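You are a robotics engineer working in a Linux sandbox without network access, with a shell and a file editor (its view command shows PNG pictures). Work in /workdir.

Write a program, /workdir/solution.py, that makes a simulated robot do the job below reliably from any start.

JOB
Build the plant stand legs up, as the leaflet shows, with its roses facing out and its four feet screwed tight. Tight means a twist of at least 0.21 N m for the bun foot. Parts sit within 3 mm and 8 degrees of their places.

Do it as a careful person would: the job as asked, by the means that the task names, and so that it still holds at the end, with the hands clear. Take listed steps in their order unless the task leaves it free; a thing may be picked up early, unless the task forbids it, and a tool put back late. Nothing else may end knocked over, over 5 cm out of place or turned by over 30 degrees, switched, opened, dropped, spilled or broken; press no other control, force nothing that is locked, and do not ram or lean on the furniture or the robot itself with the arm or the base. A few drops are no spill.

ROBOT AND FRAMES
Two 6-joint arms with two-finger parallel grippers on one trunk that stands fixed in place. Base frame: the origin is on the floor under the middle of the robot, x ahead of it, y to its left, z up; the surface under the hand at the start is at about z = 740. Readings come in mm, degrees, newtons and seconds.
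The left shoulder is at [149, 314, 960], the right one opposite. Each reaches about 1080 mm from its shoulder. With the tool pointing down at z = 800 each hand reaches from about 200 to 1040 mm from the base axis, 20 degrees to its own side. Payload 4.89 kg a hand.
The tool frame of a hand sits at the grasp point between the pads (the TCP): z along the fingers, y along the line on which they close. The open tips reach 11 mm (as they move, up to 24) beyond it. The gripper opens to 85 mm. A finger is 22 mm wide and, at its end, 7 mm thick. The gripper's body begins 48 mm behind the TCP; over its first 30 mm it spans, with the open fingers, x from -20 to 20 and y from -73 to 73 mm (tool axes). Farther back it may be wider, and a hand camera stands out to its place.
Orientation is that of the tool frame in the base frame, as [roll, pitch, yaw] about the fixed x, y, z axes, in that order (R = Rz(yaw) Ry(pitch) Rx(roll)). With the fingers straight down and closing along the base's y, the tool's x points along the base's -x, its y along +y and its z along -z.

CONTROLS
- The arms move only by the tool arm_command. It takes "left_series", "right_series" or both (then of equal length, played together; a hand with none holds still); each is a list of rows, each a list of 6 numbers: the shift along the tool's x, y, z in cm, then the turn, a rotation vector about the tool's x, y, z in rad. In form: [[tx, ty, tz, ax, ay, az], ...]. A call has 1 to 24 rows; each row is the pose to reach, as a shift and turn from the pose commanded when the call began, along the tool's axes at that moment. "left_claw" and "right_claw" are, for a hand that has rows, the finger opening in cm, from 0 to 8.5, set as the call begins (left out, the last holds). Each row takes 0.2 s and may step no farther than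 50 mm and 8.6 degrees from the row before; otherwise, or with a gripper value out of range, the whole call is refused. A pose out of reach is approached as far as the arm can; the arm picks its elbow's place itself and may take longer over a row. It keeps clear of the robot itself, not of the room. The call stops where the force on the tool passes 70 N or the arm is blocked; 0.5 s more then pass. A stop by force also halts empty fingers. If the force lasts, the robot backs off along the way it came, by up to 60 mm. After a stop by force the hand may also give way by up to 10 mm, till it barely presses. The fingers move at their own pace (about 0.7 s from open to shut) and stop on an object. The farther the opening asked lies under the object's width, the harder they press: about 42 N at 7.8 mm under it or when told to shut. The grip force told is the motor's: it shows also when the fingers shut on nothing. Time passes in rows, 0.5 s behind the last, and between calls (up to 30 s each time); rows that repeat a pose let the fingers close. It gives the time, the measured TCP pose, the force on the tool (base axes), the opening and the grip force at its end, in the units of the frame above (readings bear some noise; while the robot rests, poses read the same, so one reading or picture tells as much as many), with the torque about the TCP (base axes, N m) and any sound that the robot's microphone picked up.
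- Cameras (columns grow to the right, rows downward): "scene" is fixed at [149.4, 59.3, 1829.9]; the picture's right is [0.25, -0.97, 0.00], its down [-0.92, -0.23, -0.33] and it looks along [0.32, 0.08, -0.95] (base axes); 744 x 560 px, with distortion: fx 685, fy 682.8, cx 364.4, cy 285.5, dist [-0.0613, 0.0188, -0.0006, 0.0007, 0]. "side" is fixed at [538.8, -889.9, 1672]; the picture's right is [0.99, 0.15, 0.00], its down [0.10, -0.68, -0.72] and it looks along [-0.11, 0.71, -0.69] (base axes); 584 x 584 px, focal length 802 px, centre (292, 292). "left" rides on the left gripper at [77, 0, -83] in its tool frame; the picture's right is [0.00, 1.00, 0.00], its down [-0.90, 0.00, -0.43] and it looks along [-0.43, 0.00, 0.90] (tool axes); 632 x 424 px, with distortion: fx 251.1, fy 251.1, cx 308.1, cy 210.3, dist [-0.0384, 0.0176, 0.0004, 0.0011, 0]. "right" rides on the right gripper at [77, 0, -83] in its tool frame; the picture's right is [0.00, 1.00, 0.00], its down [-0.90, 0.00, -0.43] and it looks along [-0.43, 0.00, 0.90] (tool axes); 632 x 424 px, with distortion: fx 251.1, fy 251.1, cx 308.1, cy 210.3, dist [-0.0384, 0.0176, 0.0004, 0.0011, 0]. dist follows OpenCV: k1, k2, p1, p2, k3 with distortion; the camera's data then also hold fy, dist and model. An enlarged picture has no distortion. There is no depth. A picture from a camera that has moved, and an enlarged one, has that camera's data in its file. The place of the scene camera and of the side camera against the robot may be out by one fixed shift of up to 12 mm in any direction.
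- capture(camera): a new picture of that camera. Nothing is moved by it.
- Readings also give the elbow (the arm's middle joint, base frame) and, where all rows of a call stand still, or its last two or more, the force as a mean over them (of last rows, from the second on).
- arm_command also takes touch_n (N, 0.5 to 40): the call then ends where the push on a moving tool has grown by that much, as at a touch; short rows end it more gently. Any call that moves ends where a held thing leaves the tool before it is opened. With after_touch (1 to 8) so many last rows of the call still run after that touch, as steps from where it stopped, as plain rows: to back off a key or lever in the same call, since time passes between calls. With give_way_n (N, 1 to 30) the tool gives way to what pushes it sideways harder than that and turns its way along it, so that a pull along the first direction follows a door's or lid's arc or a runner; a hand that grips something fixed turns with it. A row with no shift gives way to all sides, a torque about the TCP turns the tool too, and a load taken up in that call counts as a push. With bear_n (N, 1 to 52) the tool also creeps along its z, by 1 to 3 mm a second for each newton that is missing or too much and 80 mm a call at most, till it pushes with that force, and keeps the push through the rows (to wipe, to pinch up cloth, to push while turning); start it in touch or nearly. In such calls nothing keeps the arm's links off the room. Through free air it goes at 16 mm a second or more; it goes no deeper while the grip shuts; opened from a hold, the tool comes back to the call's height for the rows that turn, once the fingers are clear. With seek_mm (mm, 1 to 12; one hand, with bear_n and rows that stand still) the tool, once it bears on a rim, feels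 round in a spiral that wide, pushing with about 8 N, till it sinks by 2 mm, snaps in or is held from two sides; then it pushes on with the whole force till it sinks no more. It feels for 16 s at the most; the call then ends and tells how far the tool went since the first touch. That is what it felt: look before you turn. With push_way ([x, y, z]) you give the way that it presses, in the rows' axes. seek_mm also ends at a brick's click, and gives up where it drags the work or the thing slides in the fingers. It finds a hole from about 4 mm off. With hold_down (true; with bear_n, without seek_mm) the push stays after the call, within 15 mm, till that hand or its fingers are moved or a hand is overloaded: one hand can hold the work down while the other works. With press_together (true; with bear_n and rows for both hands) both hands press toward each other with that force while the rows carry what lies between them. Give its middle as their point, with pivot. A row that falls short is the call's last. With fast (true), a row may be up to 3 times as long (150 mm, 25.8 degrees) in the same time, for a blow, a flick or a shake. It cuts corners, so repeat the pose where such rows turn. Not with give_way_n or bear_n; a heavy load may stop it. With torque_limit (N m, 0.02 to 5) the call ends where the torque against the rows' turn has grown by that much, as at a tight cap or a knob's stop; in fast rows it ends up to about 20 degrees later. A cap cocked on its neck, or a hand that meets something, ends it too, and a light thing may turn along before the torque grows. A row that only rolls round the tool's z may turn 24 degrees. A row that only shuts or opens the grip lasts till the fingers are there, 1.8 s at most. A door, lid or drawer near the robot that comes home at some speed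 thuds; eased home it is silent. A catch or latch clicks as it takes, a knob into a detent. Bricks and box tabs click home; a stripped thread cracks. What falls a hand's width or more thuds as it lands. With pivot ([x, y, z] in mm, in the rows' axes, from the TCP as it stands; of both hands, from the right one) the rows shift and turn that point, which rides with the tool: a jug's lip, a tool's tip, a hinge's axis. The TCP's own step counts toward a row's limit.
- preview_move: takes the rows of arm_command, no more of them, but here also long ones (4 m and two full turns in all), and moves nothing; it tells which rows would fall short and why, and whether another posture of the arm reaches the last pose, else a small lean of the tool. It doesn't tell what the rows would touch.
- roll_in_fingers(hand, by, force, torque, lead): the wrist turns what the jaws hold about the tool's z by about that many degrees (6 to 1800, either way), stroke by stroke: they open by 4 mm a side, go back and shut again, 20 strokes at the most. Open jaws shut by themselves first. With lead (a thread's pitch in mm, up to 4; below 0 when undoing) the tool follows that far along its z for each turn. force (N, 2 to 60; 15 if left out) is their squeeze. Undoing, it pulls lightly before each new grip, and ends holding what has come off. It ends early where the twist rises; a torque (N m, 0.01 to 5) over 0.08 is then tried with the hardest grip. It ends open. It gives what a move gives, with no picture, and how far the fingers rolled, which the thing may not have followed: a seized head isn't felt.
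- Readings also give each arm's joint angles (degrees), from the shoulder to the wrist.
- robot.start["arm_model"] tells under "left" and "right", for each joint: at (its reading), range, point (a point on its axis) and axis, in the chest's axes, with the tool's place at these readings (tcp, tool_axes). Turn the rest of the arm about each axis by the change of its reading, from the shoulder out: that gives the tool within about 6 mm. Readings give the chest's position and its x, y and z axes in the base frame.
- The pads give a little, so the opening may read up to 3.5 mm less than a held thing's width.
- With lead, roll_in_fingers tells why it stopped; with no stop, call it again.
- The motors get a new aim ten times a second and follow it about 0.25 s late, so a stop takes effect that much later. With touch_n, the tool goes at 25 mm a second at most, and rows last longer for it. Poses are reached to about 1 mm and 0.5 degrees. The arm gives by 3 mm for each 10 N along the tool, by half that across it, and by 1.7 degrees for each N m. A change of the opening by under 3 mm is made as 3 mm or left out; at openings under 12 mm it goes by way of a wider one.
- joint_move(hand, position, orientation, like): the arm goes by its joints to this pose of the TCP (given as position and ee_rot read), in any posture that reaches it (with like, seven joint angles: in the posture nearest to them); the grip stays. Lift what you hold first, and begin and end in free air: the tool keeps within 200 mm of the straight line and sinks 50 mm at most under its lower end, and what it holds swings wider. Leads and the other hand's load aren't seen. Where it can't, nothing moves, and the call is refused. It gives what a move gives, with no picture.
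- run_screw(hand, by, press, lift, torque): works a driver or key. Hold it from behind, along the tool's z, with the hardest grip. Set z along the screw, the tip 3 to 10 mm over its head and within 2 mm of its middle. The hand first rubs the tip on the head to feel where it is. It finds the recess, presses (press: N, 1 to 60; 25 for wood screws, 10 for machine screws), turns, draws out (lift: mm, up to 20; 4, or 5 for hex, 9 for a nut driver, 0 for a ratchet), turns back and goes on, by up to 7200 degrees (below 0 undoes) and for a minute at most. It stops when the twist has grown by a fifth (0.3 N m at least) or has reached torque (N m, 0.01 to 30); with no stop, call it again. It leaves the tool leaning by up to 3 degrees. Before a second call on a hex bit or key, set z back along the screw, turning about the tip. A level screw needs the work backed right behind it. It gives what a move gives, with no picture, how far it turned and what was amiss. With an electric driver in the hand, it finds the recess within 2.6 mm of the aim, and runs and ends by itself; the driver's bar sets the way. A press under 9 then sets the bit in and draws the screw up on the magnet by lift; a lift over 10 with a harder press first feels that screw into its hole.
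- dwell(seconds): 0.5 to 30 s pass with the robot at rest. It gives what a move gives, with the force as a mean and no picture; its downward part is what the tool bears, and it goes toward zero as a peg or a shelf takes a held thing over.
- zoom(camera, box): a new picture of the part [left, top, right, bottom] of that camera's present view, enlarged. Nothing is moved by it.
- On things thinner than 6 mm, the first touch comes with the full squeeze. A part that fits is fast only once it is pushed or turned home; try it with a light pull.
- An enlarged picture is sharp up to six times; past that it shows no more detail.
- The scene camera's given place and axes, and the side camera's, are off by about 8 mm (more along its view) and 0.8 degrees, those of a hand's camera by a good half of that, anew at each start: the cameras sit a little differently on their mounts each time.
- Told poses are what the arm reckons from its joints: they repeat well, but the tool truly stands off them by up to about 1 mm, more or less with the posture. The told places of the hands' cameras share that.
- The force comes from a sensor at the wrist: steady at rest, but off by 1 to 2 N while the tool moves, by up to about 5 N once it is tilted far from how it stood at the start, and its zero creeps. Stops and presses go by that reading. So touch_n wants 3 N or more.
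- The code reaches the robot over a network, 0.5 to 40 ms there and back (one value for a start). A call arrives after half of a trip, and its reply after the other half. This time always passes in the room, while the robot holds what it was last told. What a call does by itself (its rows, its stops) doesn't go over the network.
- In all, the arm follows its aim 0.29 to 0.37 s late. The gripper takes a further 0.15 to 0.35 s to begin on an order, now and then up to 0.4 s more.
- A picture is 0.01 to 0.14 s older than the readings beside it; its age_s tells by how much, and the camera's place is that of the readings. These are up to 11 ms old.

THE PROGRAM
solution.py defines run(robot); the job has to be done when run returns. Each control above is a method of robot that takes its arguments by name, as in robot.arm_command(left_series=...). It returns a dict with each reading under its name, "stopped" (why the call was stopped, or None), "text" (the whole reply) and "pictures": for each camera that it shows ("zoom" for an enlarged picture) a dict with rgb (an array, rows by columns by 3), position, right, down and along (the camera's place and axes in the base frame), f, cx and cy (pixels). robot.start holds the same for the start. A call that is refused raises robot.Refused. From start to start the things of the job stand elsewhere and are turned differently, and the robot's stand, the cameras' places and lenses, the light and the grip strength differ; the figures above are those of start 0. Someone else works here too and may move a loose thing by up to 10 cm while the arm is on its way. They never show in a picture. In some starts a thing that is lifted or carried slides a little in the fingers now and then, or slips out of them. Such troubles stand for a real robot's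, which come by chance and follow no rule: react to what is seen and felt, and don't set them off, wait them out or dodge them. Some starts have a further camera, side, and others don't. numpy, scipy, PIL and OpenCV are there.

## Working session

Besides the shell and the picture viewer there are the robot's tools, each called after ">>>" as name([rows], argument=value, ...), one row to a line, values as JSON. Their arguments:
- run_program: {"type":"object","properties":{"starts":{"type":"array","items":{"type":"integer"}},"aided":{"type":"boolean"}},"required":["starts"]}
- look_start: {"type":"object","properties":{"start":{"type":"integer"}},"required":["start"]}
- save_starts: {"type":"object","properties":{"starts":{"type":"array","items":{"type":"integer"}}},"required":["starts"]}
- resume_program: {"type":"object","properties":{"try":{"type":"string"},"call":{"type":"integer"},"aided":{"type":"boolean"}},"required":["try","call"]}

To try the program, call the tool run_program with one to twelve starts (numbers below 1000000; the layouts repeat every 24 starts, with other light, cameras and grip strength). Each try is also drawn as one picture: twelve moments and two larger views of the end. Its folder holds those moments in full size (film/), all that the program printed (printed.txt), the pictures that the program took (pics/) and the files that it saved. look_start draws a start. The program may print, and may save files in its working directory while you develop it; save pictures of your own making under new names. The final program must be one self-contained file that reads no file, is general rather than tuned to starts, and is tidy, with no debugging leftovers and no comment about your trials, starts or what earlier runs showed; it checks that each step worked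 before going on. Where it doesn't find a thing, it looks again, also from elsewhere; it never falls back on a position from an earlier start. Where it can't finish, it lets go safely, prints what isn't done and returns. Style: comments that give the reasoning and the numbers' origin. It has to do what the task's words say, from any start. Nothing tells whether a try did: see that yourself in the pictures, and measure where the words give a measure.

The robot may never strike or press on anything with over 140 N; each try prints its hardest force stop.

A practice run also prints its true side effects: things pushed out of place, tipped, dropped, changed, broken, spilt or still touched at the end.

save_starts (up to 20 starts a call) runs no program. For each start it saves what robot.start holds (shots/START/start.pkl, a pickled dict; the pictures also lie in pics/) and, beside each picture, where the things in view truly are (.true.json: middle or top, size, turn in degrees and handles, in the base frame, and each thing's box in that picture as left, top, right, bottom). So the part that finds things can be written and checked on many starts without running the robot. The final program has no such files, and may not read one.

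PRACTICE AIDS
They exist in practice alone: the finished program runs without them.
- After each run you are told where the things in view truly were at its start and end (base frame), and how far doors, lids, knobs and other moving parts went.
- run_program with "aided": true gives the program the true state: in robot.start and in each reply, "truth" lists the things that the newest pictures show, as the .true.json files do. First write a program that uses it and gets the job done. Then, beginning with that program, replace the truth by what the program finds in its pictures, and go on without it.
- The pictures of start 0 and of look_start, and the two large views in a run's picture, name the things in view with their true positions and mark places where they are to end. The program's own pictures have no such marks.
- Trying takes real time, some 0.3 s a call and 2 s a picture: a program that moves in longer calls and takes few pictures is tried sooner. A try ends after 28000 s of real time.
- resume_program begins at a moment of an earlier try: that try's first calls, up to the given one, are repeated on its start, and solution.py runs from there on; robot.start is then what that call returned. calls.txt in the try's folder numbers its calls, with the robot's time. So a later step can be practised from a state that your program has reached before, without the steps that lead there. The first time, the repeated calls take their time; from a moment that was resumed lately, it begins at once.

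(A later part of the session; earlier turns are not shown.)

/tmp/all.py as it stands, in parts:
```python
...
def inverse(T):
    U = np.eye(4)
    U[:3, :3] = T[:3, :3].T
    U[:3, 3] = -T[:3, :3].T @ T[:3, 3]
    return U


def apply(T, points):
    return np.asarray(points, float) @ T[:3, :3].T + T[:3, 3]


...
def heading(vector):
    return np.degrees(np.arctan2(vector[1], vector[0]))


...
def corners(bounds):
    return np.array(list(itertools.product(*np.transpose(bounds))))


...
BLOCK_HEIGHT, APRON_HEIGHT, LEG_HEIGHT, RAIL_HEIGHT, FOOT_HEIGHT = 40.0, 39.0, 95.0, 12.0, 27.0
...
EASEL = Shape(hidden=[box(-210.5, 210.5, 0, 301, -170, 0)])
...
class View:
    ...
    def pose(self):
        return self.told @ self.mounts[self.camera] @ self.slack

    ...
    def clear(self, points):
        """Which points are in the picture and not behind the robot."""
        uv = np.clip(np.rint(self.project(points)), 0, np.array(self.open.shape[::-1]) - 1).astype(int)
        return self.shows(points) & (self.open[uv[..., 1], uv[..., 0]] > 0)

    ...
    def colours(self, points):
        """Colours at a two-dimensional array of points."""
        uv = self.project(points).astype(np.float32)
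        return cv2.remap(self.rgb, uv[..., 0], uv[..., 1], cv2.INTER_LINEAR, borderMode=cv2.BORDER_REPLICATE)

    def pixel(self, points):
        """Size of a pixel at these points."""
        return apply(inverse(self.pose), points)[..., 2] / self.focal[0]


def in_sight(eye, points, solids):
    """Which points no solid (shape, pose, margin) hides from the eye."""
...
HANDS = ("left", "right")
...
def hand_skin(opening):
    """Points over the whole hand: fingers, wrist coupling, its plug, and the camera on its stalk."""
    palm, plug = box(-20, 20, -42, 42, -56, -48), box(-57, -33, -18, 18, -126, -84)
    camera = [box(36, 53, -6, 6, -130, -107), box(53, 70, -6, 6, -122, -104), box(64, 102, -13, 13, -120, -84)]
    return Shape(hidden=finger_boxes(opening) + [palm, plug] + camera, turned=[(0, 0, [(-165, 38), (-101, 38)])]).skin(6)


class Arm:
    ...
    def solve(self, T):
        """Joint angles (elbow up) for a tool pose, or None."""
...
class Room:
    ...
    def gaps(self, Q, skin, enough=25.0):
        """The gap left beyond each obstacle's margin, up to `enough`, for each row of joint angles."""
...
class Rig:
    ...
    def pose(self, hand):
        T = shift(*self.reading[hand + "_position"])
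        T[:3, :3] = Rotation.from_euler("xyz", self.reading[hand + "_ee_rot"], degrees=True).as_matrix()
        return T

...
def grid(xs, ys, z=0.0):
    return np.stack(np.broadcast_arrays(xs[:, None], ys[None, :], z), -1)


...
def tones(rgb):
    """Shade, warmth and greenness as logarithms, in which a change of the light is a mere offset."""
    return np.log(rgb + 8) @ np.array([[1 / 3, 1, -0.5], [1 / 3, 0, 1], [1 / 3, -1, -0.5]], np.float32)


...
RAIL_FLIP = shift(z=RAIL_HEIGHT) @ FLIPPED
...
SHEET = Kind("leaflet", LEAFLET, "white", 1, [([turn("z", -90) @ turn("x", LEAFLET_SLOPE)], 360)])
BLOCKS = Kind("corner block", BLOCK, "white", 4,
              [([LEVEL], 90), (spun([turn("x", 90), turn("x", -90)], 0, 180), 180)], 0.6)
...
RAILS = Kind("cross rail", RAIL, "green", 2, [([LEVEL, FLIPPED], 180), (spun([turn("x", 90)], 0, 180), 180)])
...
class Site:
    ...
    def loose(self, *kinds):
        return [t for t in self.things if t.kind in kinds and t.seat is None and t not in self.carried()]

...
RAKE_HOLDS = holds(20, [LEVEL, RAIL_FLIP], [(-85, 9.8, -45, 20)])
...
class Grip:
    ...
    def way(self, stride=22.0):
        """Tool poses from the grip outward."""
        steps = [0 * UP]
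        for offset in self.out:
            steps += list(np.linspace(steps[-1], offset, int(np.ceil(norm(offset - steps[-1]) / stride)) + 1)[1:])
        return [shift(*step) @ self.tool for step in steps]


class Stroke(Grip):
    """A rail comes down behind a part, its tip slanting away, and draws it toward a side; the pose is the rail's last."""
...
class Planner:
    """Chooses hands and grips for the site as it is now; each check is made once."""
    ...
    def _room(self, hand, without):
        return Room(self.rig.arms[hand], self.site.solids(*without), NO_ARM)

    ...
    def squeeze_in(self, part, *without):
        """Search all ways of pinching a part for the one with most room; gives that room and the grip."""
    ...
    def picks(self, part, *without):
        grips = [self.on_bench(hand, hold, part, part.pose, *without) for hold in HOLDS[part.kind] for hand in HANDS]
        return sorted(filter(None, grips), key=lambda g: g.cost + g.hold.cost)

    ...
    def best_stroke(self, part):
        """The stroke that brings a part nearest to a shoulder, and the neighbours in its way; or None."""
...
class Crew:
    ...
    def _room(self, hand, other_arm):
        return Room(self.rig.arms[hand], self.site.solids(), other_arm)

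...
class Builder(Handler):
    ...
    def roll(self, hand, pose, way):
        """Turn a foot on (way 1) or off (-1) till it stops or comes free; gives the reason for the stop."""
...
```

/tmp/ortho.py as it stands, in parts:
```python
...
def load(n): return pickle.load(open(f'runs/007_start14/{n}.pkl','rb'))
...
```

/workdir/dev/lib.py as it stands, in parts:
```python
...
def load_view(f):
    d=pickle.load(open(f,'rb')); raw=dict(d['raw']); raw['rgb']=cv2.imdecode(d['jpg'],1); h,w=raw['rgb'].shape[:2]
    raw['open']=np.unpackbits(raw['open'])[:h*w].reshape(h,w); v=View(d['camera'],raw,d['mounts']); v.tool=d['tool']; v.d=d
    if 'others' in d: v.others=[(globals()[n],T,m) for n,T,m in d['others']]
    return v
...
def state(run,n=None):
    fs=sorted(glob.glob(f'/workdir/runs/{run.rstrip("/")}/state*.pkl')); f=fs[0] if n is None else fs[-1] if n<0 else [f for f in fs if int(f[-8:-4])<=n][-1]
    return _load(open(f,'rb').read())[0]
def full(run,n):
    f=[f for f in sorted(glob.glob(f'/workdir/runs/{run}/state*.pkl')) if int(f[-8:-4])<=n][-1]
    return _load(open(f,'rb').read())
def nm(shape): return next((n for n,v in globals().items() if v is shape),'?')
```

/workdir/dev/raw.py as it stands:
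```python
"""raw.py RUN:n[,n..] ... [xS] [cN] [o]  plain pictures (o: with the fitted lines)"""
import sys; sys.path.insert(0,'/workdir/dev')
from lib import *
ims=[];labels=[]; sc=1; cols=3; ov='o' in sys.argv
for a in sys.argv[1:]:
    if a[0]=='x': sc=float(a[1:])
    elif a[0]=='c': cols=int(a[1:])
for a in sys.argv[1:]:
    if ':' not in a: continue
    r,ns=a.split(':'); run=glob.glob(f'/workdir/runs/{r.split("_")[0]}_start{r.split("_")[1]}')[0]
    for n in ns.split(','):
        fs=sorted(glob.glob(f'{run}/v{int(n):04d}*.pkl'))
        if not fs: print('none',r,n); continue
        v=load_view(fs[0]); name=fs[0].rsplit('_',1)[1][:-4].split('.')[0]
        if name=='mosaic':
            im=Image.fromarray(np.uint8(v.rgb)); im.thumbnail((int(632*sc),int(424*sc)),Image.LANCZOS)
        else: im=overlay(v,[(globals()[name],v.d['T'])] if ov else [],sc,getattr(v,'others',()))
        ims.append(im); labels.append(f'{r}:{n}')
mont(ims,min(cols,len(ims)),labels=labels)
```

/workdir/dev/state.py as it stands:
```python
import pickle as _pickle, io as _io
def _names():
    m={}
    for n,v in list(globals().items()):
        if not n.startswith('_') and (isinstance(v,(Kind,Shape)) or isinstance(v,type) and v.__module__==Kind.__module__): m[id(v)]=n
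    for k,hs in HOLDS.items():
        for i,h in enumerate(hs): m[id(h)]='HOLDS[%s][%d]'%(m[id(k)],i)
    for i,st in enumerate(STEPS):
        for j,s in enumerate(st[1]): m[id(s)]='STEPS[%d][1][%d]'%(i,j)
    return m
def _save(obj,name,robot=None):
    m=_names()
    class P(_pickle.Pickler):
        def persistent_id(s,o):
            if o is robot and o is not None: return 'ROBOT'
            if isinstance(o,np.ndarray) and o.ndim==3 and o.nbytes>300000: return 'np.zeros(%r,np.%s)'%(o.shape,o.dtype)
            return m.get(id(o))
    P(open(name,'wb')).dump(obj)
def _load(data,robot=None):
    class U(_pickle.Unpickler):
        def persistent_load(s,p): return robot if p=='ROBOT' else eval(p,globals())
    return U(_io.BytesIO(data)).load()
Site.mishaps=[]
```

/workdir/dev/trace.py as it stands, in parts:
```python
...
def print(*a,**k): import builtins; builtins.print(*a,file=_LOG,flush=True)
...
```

View /workdir/pics/m.png

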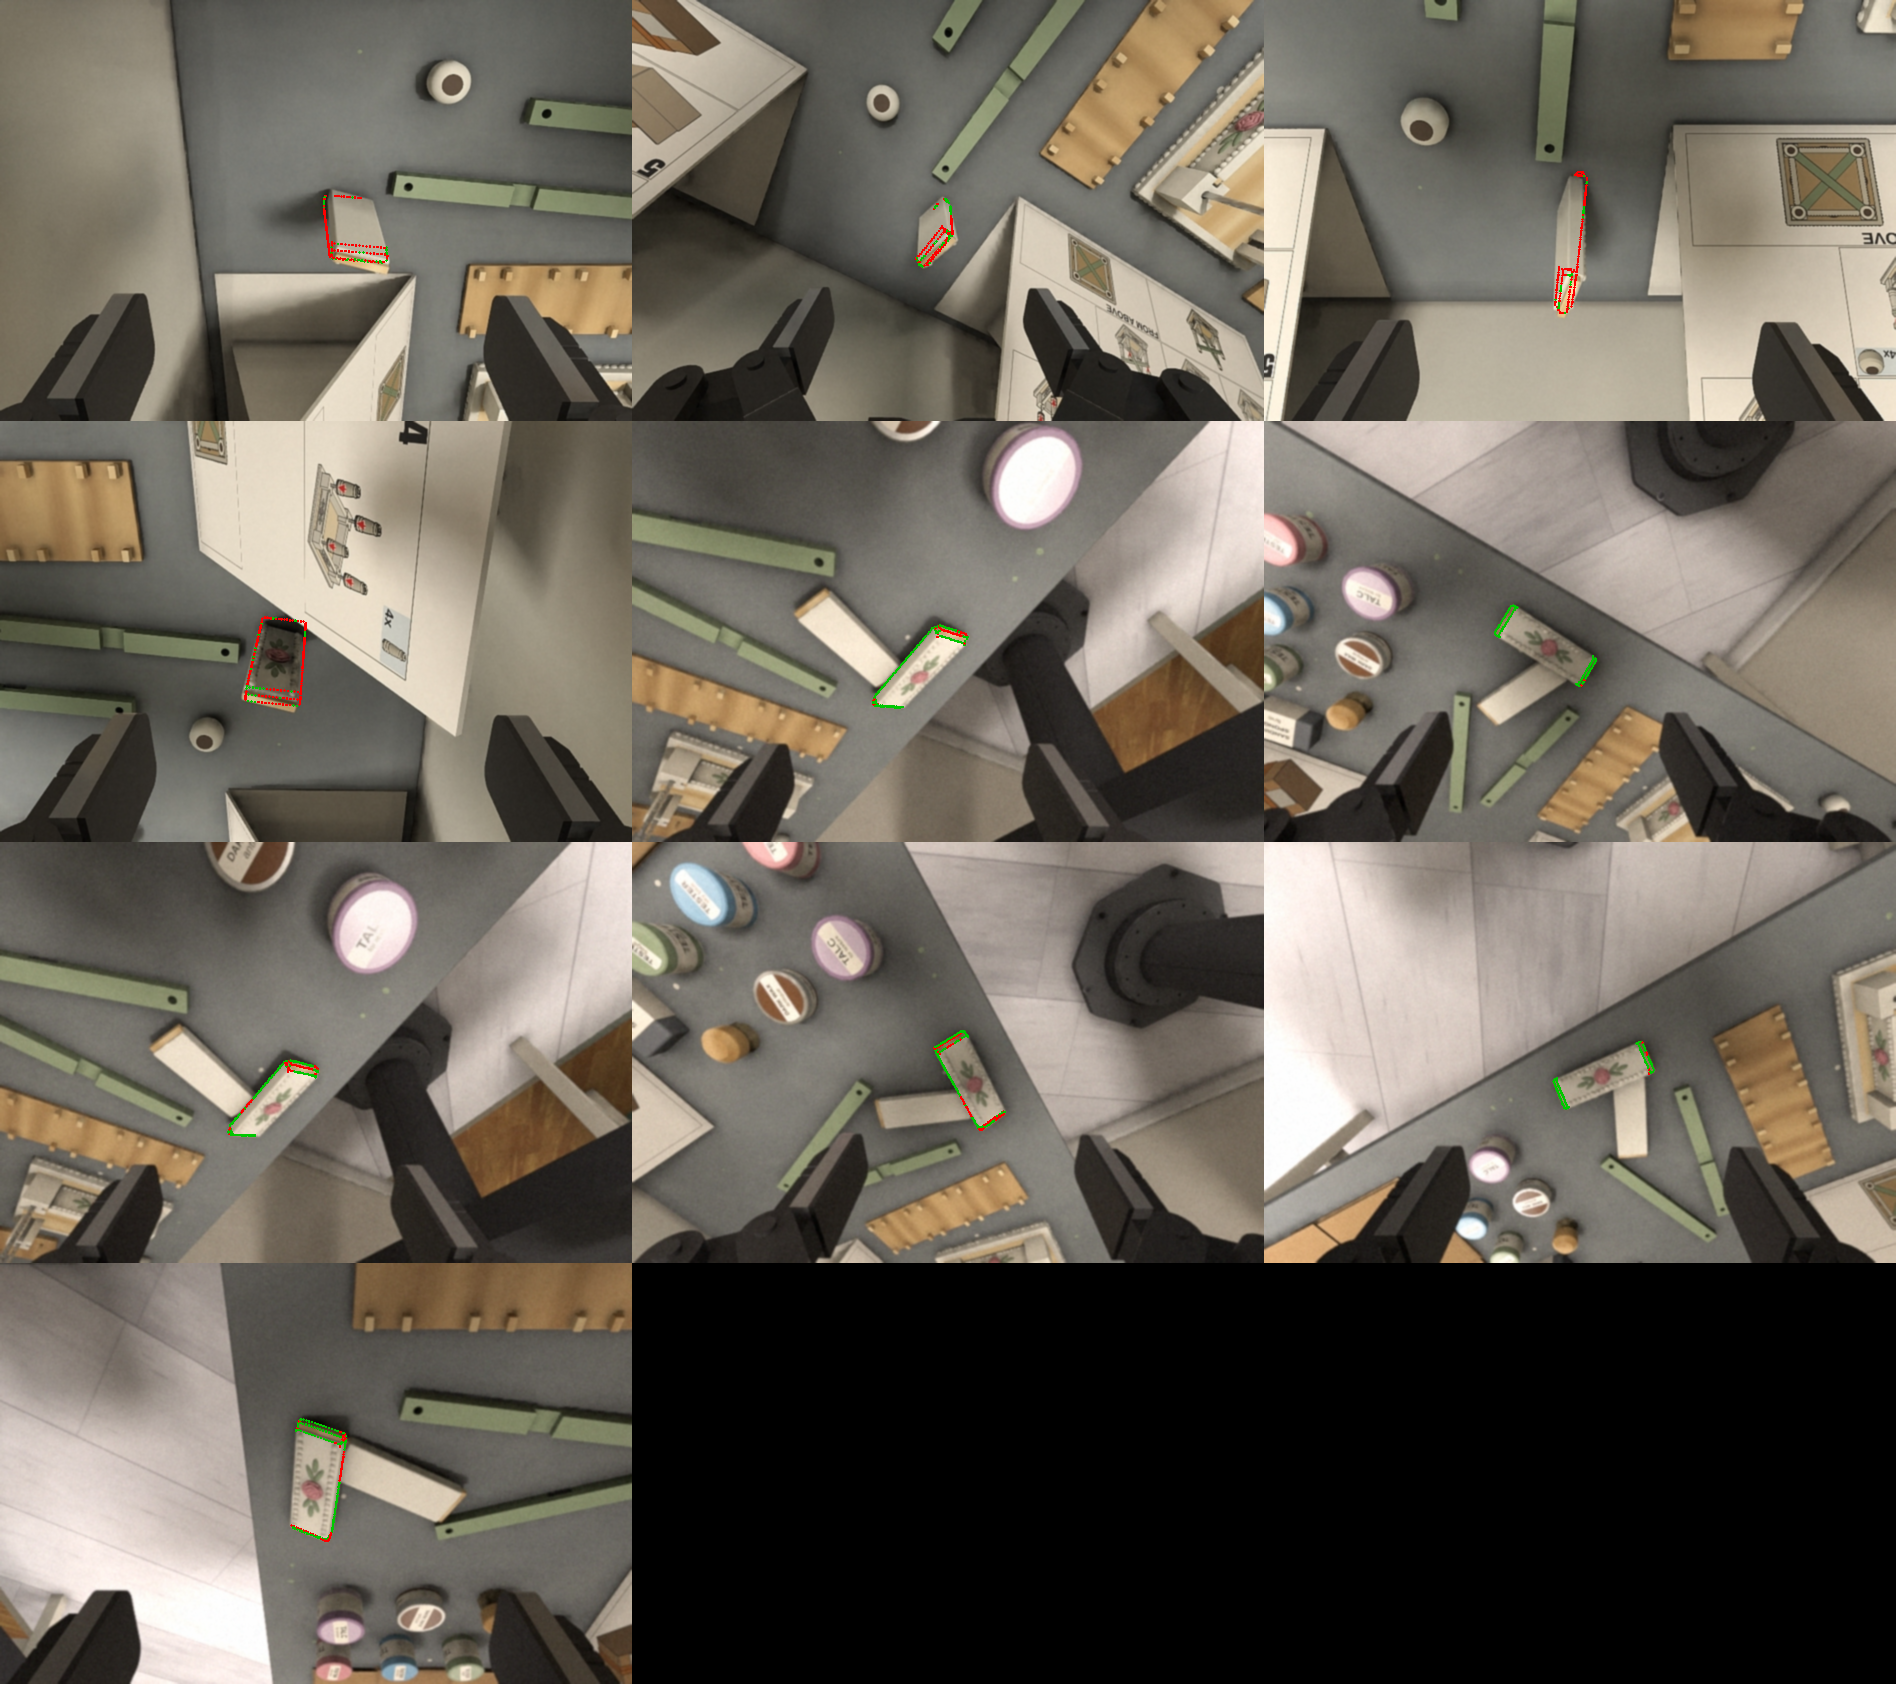

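```bash
cd /workdir; python3 dev/raw.py 034_50:328,330,332,334 c2 x0.9 2>&1 | tail -1
```

```text
(no output)
```

View /workdir/pics/m.png

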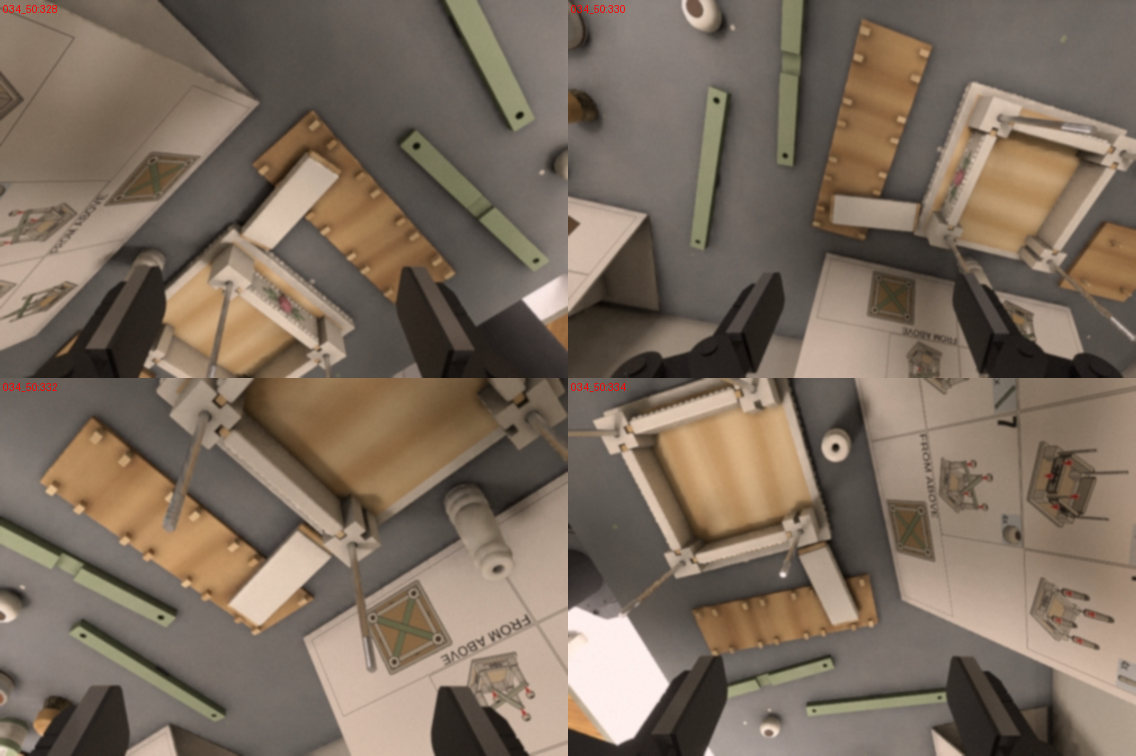

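```bash
cd /workdir; python3 - <<'E'
import sys; sys.path.insert(0,'/workdir/dev')
from lib import *
seen=set()
for f in sorted(glob.glob('/workdir/runs/03*/ask*.pkl')):
    d=pickle.load(open(f,'rb'))
    for t in d['truth'] or ():
        if ('apron' in t['name'] or 'rail' in t['name']) and t['tilt']%180>3:
            k=(f.split('/')[-2],t['name'],tuple(t['centre']),t['tilt'],tuple(t.get('size',())))
            if k not in seen: seen.add(k); print(k)
E
ls runs/034_start63/state* | tail -3; python3 - <<'E'
import sys; sys.path.insert(0,'/workdir/dev')
from lib import *
b,n,then=full('034_start63',135); site=b.site; U=inverse(site.bench)
print(site.bench.round(2))
for t in site.things: print(t.kind.name,apply(U,t.middle).round(),round(t.support,2),t.seat is not None, apply(U@t.pose,corners(EASEL.bounds))[:,:2].round().tolist() if t.kind is SHEET else '')
for c in site.clutter: print(c[0].bounds.round().tolist())
print([apply(U,b.rig.arms[h].shoulder).round() for h in HANDS])
E
```

```text
('030_start24', 'rose apron', (655.0, -116.0, 800.0), 90, (120.0, 16.0, 39.0))
('030_start32', 'rose apron', (629.0, -183.0, 749.0), 90, (120.0, 16.0, 39.0))
('030_start32', 'rose apron', (558.0, -185.0, 755.0), 114, (120.0, 16.0, 39.0))
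runs/034_start63/state0227.pkl
runs/034_start63/state0236.pkl
runs/034_start63/state0245.pkl
[[  1.    -0.     0.   496.33]
 [  0.     1.    -0.   597.38]
 [ -0.     0.     1.   740.71]
 [  0.     0.     0.     1.  ]]
top [ 240. -399.   87.] 0.78 False 
leaflet [ 459. -405.  130.] 0.63 False [[535.0, -197.0], [388.0, -192.0], [686.0, -201.0], [539.0, -197.0], [523.0, -617.0], [376.0, -613.0], [674.0, -622.0], [527.0, -618.0]]
peg board [ 295. -202.   15.] 0.79 False 
rack [ 226. -603.    8.] 0.59 False 
leg [253. -80.  48.] 0.76 False 
leg [170. -97.  48.] 0.74 False 
leg [  44. -209.   48.] 0.74 False 
leg [  90. -286.   48.] 0.73 False 
corner block [ 161. -464.   35.] 0.97 True 
bun foot [ 151. -252.   13.] 0.94 False 
apron [ 329. -609.   26.] 0.83 False 
corner block [ 319. -335.   35.] 0.76 True 
bun foot [ 84. -53.  13.] 1.0 False 
apron [ 259. -605.   26.] 0.85 False 
corner block [ 176. -320.   35.] 0.86 True 
bun foot [  43. -127.   13.] 1.0 False 
bun foot [179. -33.  13.] 1.0 False 
apron [ 189. -601.   26.] 0.9 False 
cross rail [ 293. -780.    6.] 0.95 False 
cross rail [ 273. -726.    6.] 0.96 False 
apron [ 207. -882.   20.] 0.81 False 
corner block [ 539. -129.   20.] 0.92 False 
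[[70.0, -1000.0, 0.0], [124.0, -967.0, 65.0]]
[[160.0, -1000.0, 0.0], [213.0, -961.0, 65.0]]
[[250.0, -1000.0, 0.0], [298.0, -946.0, 65.0]]
[[399.0, -1000.0, 0.0], [514.0, -904.0, 265.0]]
[[464.0, -978.0, 0.0], [543.0, -904.0, 65.0]]
[[512.0, -931.0, 0.0], [561.0, -898.0, 65.0]]
[array([-437., -177.,  219.]), array([ -437., -1017.,   220.])]
```

```bash
cd /workdir; cat > /tmp/a63.py <<'E'
import sys; sys.path.insert(0,'/workdir/dev')
from lib import *
b,n,then=full('034_start63',135); site=b.site; U=inverse(site.bench); rig=b.rig
part=site.loose(BLOCKS)[0]; P=Planner(rig,site)
if __name__=='__main__':
  print(len(P.picks(part)))
  gap,pick=P.squeeze_in(part); print(gap,pick.hand,(U@pick.tool).round(2))
  s=P.best_stroke(part); print(s and (s[0].style,s[0].hand,s[1]))
  hold=RAKE_HOLDS[0]; skin = np.vstack([hand_skin(hold.width), apply(inverse(hold.tool), RAILS.skin)])
  arm=rig.arms['left']; room=P._room('left',(part,)); toward=arm.shoulder-part.middle
  for side,slant in itertools.product(heading(toward)+np.arange(-30,31,10),(0,10,20)):
    st=Stroke('left',hold,part,site.bench,side,slant,70); Q=[arm.solve(T) for T in st.way(20.)]
    if any(q is None for q in Q): print(round(side),slant,'reach',[int(q is None) for q in Q]); continue
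    g=room.gaps(np.array(Q),skin,10.).min(0); print(round(side),slant,[(nm(s[0]),round(float(x),1)) for s,x in zip(room.solids,g) if x<10])
E
python3 /tmp/a63.py
```

```text
0
-15.246482109659155 left [[   0.84    0.48    0.26  541.42]
 [   0.46   -0.87    0.14 -127.28]
 [   0.29    0.     -0.96   25.09]
 [   0.      0.      0.      1.  ]]
None
-207 0 [('BENCH', 5.0), ('WALLS', -127.8)]
-207 10 [('BENCH', 5.0), ('WALLS', -149.7)]
-207 20 [('BENCH', 5.0), ('WALLS', -170.5)]
-197 0 [('BENCH', 5.0), ('WALLS', -98.3)]
-197 10 [('BENCH', 5.0), ('WALLS', -113.3)]
-197 20 [('BENCH', 5.0), ('WALLS', -128.1)]
-187 0 [('BENCH', 5.0), ('WALLS', -66.9), ('EASEL', 9.8)]
-187 10 [('BENCH', 5.0), ('WALLS', -74.2)]
-187 20 [('BENCH', 5.0), ('WALLS', -81.8)]
-177 0 [('BENCH', 5.0), ('WALLS', -39.3), ('EASEL', 6.4)]
-177 10 [('BENCH', 5.0), ('WALLS', -38.1)]
-177 20 [('BENCH', 5.0), ('WALLS', -38.1)]
-167 0 [('BENCH', 5.0), ('WALLS', -16.1), ('EASEL', -1.4)]
-167 10 [('BENCH', 5.0), ('WALLS', -6.0), ('EASEL', 8.9)]
-167 20 [('BENCH', 5.0), ('WALLS', 0.7)]
-157 0 [('BENCH', 5.1), ('WALLS', 7.2), ('EASEL', -6.7)]
-157 10 [('BENCH', 5.1), ('EASEL', -0.3)]
-157 20 [('BENCH', 5.1), ('WALLS', 3.9), ('EASEL', 4.8)]
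-147 0 [('BENCH', 5.0), ('EASEL', -8.7)]
-147 10 [('BENCH', 5.0), ('EASEL', -9.1)]
-147 20 [('BENCH', 5.0), ('WALLS', 9.1), ('STAND', -13.3), ('EASEL', -4.2)]
```

```bash
cd /workdir; python3 dev/raw.py 034_54:667,669,711,713 c2 x0.9 2>&1 | tail -1; cat > /tmp/nt.py <<'E'
import sys; sys.path.insert(0,'/workdir/dev')
from lib import *
def prof(view,T,others):
    T = T if T[2,2]>0 else T@RAIL_FLIP
    x = np.arange(-45, 45.1, 0.5)
    points = apply(T, grid(x, np.arange(-4, 5.0), RAIL_HEIGHT))
    middle = (np.abs(x) > 6) & (np.abs(x) < 15)
    seen = view.clear(points[:, 4]) & in_sight(view.eye, points[:, 4], others)
    shade = tones(view.colours(points))[..., 0].mean(1)
    steps = np.abs(np.roll(shade, 2) - np.roll(shade, -2))
    return seen[middle].all(),steps[middle].max(),np.median(steps[seen]) if seen.any() else 0,x[middle][steps[middle].argmax()],shade[::6]
if __name__=='__main__':
  for n in (665,667,669,711,713):
    for f in sorted(glob.glob(f'/workdir/runs/034_start54/v{n:04d}_RAIL*.pkl')):
        v=load_view(f); r=prof(v,v.d['T'],v.others); print(n,v.d['T'][2,2].round(),r[0],np.round(r[1:4],3),(100*(r[4]-r[4].mean())).round().astype(int))
E
python3 /tmp/nt.py
```

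```text
665 -1.0 True [0.06 0.01 7.  ] [-24 -26 -27 -29 -30 -31 -31 -31 -30 -28 -25 -23 -20 -15 -11  -6   2  10  19  25  29  30  30  30  30  30  30  31  31  31  31]
667 1.0 True [0.08 0.01 7.5 ] [-23 -25 -26 -28 -30 -31 -32 -31 -29 -27 -25 -24 -21 -17 -13  -7   1   9  20  26  29  30  30  31  30  30  30  30  31  31  31]
669 1.0 True [0.06 0.01 6.5 ] [-24 -25 -27 -28 -29 -31 -31 -31 -30 -28 -25 -23 -21 -17 -13  -7   1  11  19  26  29  30  30  30  30  30  30  30  31  31  31]
711 1.0 False [0.04 0.01 6.5 ] [ 37  35  33  30  26  24  21  19  15  12  12  11  11   7  -1 -11 -18 -25 -26 -26 -26 -25 -23 -21 -19 -17 -15 -13 -11  -9  -8]
713 -1.0 True [0.05 0.01 7.  ] [ 27  26  26  26  27  28  29  29  29  29  28  26  21  15  10   5   0  -7 -13 -18 -24 -30 -34 -34 -35 -35 -34 -32 -30 -28 -26]
```

View /workdir/pics/m.png

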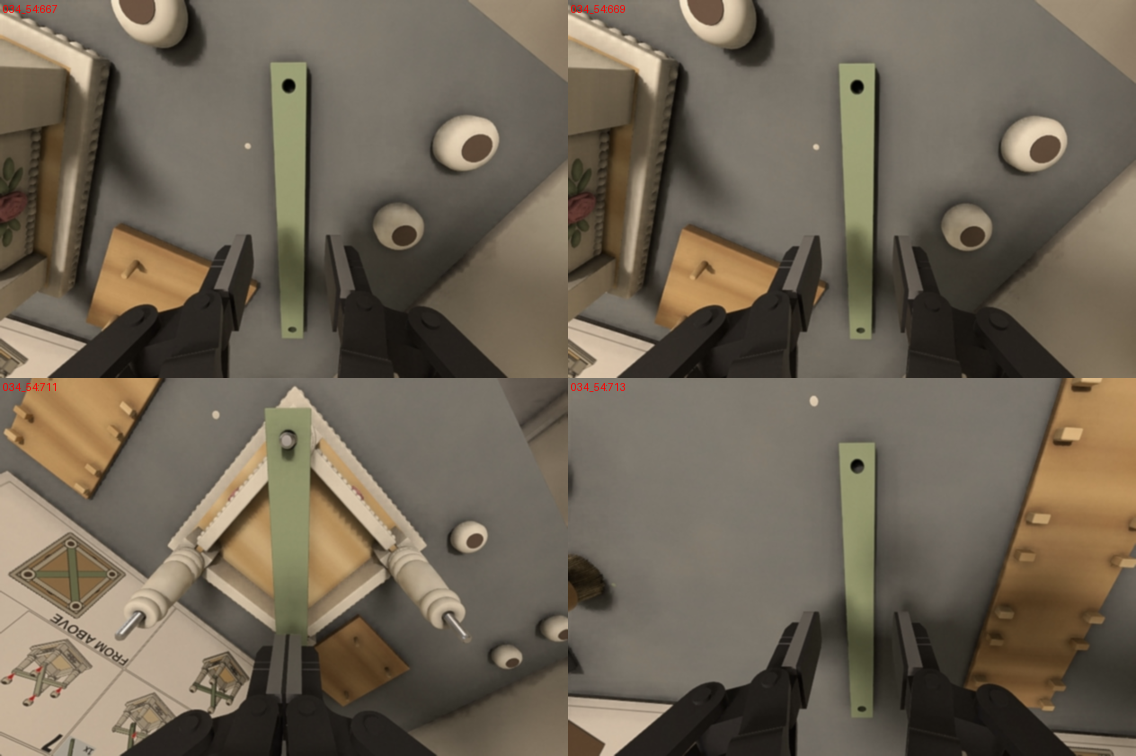

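```bash
cd /workdir; cat > /tmp/nb.py <<'E'
import sys; sys.path.insert(0,'/workdir/dev')
from lib import *
import dry
rows=[]
def prof(view,T,others):
    T = T if T[2,2]>0 else T@RAIL_FLIP
    x = np.arange(-45, 45.1, 0.5)
    points = apply(T, grid(x, np.arange(-4, 5.0), RAIL_HEIGHT))
    seen = view.clear(points[:, 4]) & in_sight(view.eye, points[:, 4], others)
    return seen,tones(view.colours(points))[..., 0].mean(1),float(view.pixel(T[:3,3]))
for d in sorted(glob.glob('/workdir/runs/0[23]*')):
    if not os.path.exists(d+'/log.txt'): continue
    ok='is built' in open(d+'/log.txt').read() or 'is built' in open(d+'/printed.txt').read()
    if not ok and '034_start54' not in d: continue
    for f in sorted(glob.glob(d+'/v*_RAIL.pkl')):
        try: v=load_view(f)
        except Exception as e: continue
        T=v.d['T']
        if abs(T[2,2])<.99 or T[2,3]>760 and T[2,3]<880 or T[2,3]>910: continue
        n=int(f.split('/v')[-1][:4]); lab=T[2,2]>0
        if '034_start54' in d and n>483: lab=False
        rows.append((f.split('runs/')[1],lab,*prof(v,T,getattr(v,'others',()))))
    fs=sorted(glob.glob(d+'/v*_mosaic.pkl')); st=sorted(glob.glob(d+'/state*.pkl'))
    if fs and st:
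        try: b=state(d.split('/')[-1]); v=load_view(fs[0])
        except Exception as e: continue
        for t in b.site.loose(RAILS): rows.append((fs[0].split('runs/')[1],t.pose[2,2]>0,*prof(v,t.pose,())))
pickle.dump(rows,open('/tmp/nb.pkl','wb')); print(len(rows))
E
python3 /tmp/nb.py; cat > /tmp/nb2.py <<'E'
import pickle,numpy as np,cv2
from scipy.ndimage import median_filter,gaussian_filter1d as G
rows=pickle.load(open('/tmp/nb.pkl','rb'))
x = np.arange(-45, 45.1, 0.5); middle = (np.abs(x) > 6) & (np.abs(x) < 15)
def old(s,seen):
    st=np.abs(np.roll(s,2)-np.roll(s,-2)); return st[middle].max()-2*np.median(st[seen])
def hp(k):
    def f(s,seen):
        d=np.roll(s,2)-np.roll(s,-2); st=np.abs(d-(np.roll(d,k)+np.roll(d,-k))/2); return st[middle].max()-2*np.median(st[seen])
    return f
for name,f in [('old',old)]+[('hp%d'%k,hp(k)) for k in (4,6,8)]:
  for cam in (0,1):
    R=[(f(s,seen),lab,n) for n,lab,seen,s,px in rows if seen[middle].all() and ('mosaic' in n)==cam]
    up=sorted(r for r in R if r[1]); dn=sorted((r for r in R if not r[1]),reverse=True)
    print(name,cam,len(up),len(dn),'up',[round(float(r[0]),3) for r in up[:7]],'down',[round(float(r[0]),3) for r in dn[:7]],up[0][2],dn[0][2])
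E
python3 /tmp/nb2.py
```

```text
205
old 0 31 70 up [0.394, 0.487, 0.522, 0.531, 0.546, 0.553, 0.556] down [0.054, 0.047, 0.045, 0.044, 0.044, 0.041, 0.041] 023_start41/v0519_RAIL.pkl 034_start54/v0667_RAIL.pkl
old 1 27 27 up [0.407, 0.42, 0.443, 0.463, 0.464, 0.47, 0.471] down [0.008, 0.005, 0.005, 0.004, 0.004, 0.004, 0.004] 033_start32/v0037_mosaic.pkl 034_start55/v0029_mosaic.pkl
hp4 0 31 70 up [0.355, 0.459, 0.46, 0.464, 0.481, 0.548, 0.559] down [0.015, 0.015, 0.014, 0.013, 0.013, 0.012, 0.011] 023_start41/v0519_RAIL.pkl 034_start54/v0667_RAIL.pkl
hp4 1 27 27 up [0.505, 0.513, 0.541, 0.543, 0.586, 0.589, 0.606] down [0.009, 0.008, 0.007, 0.006, 0.004, 0.004, 0.004] 033_start32/v0037_mosaic.pkl 030_start30/v0032_mosaic.pkl
hp6 0 31 70 up [0.526, 0.559, 0.634, 0.641, 0.652, 0.672, 0.68] down [0.021, 0.016, 0.016, 0.016, 0.014, 0.012, 0.012] 023_start41/v0519_RAIL.pkl 034_start54/v0667_RAIL.pkl
hp6 1 27 27 up [0.497, 0.502, 0.531, 0.539, 0.557, 0.574, 0.594] down [0.009, 0.007, 0.006, 0.004, 0.004, 0.004, 0.004] 034_start33/v0027_mosaic.pkl 034_start33/v0027_mosaic.pkl
hp8 0 31 70 up [0.58, 0.598, 0.601, 0.639, 0.646, 0.713, 0.738] down [0.025, 0.02, 0.017, 0.016, 0.013, 0.013, 0.012] 034_start49/v0464_RAIL.pkl 034_start54/v0667_RAIL.pkl
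hp8 1 27 27 up [0.438, 0.451, 0.476, 0.488, 0.49, 0.493, 0.516] down [0.008, 0.007, 0.005, 0.004, 0.004, 0.004, 0.004] 034_start33/v0027_mosaic.pkl 034_start55/v0029_mosaic.pkl
```

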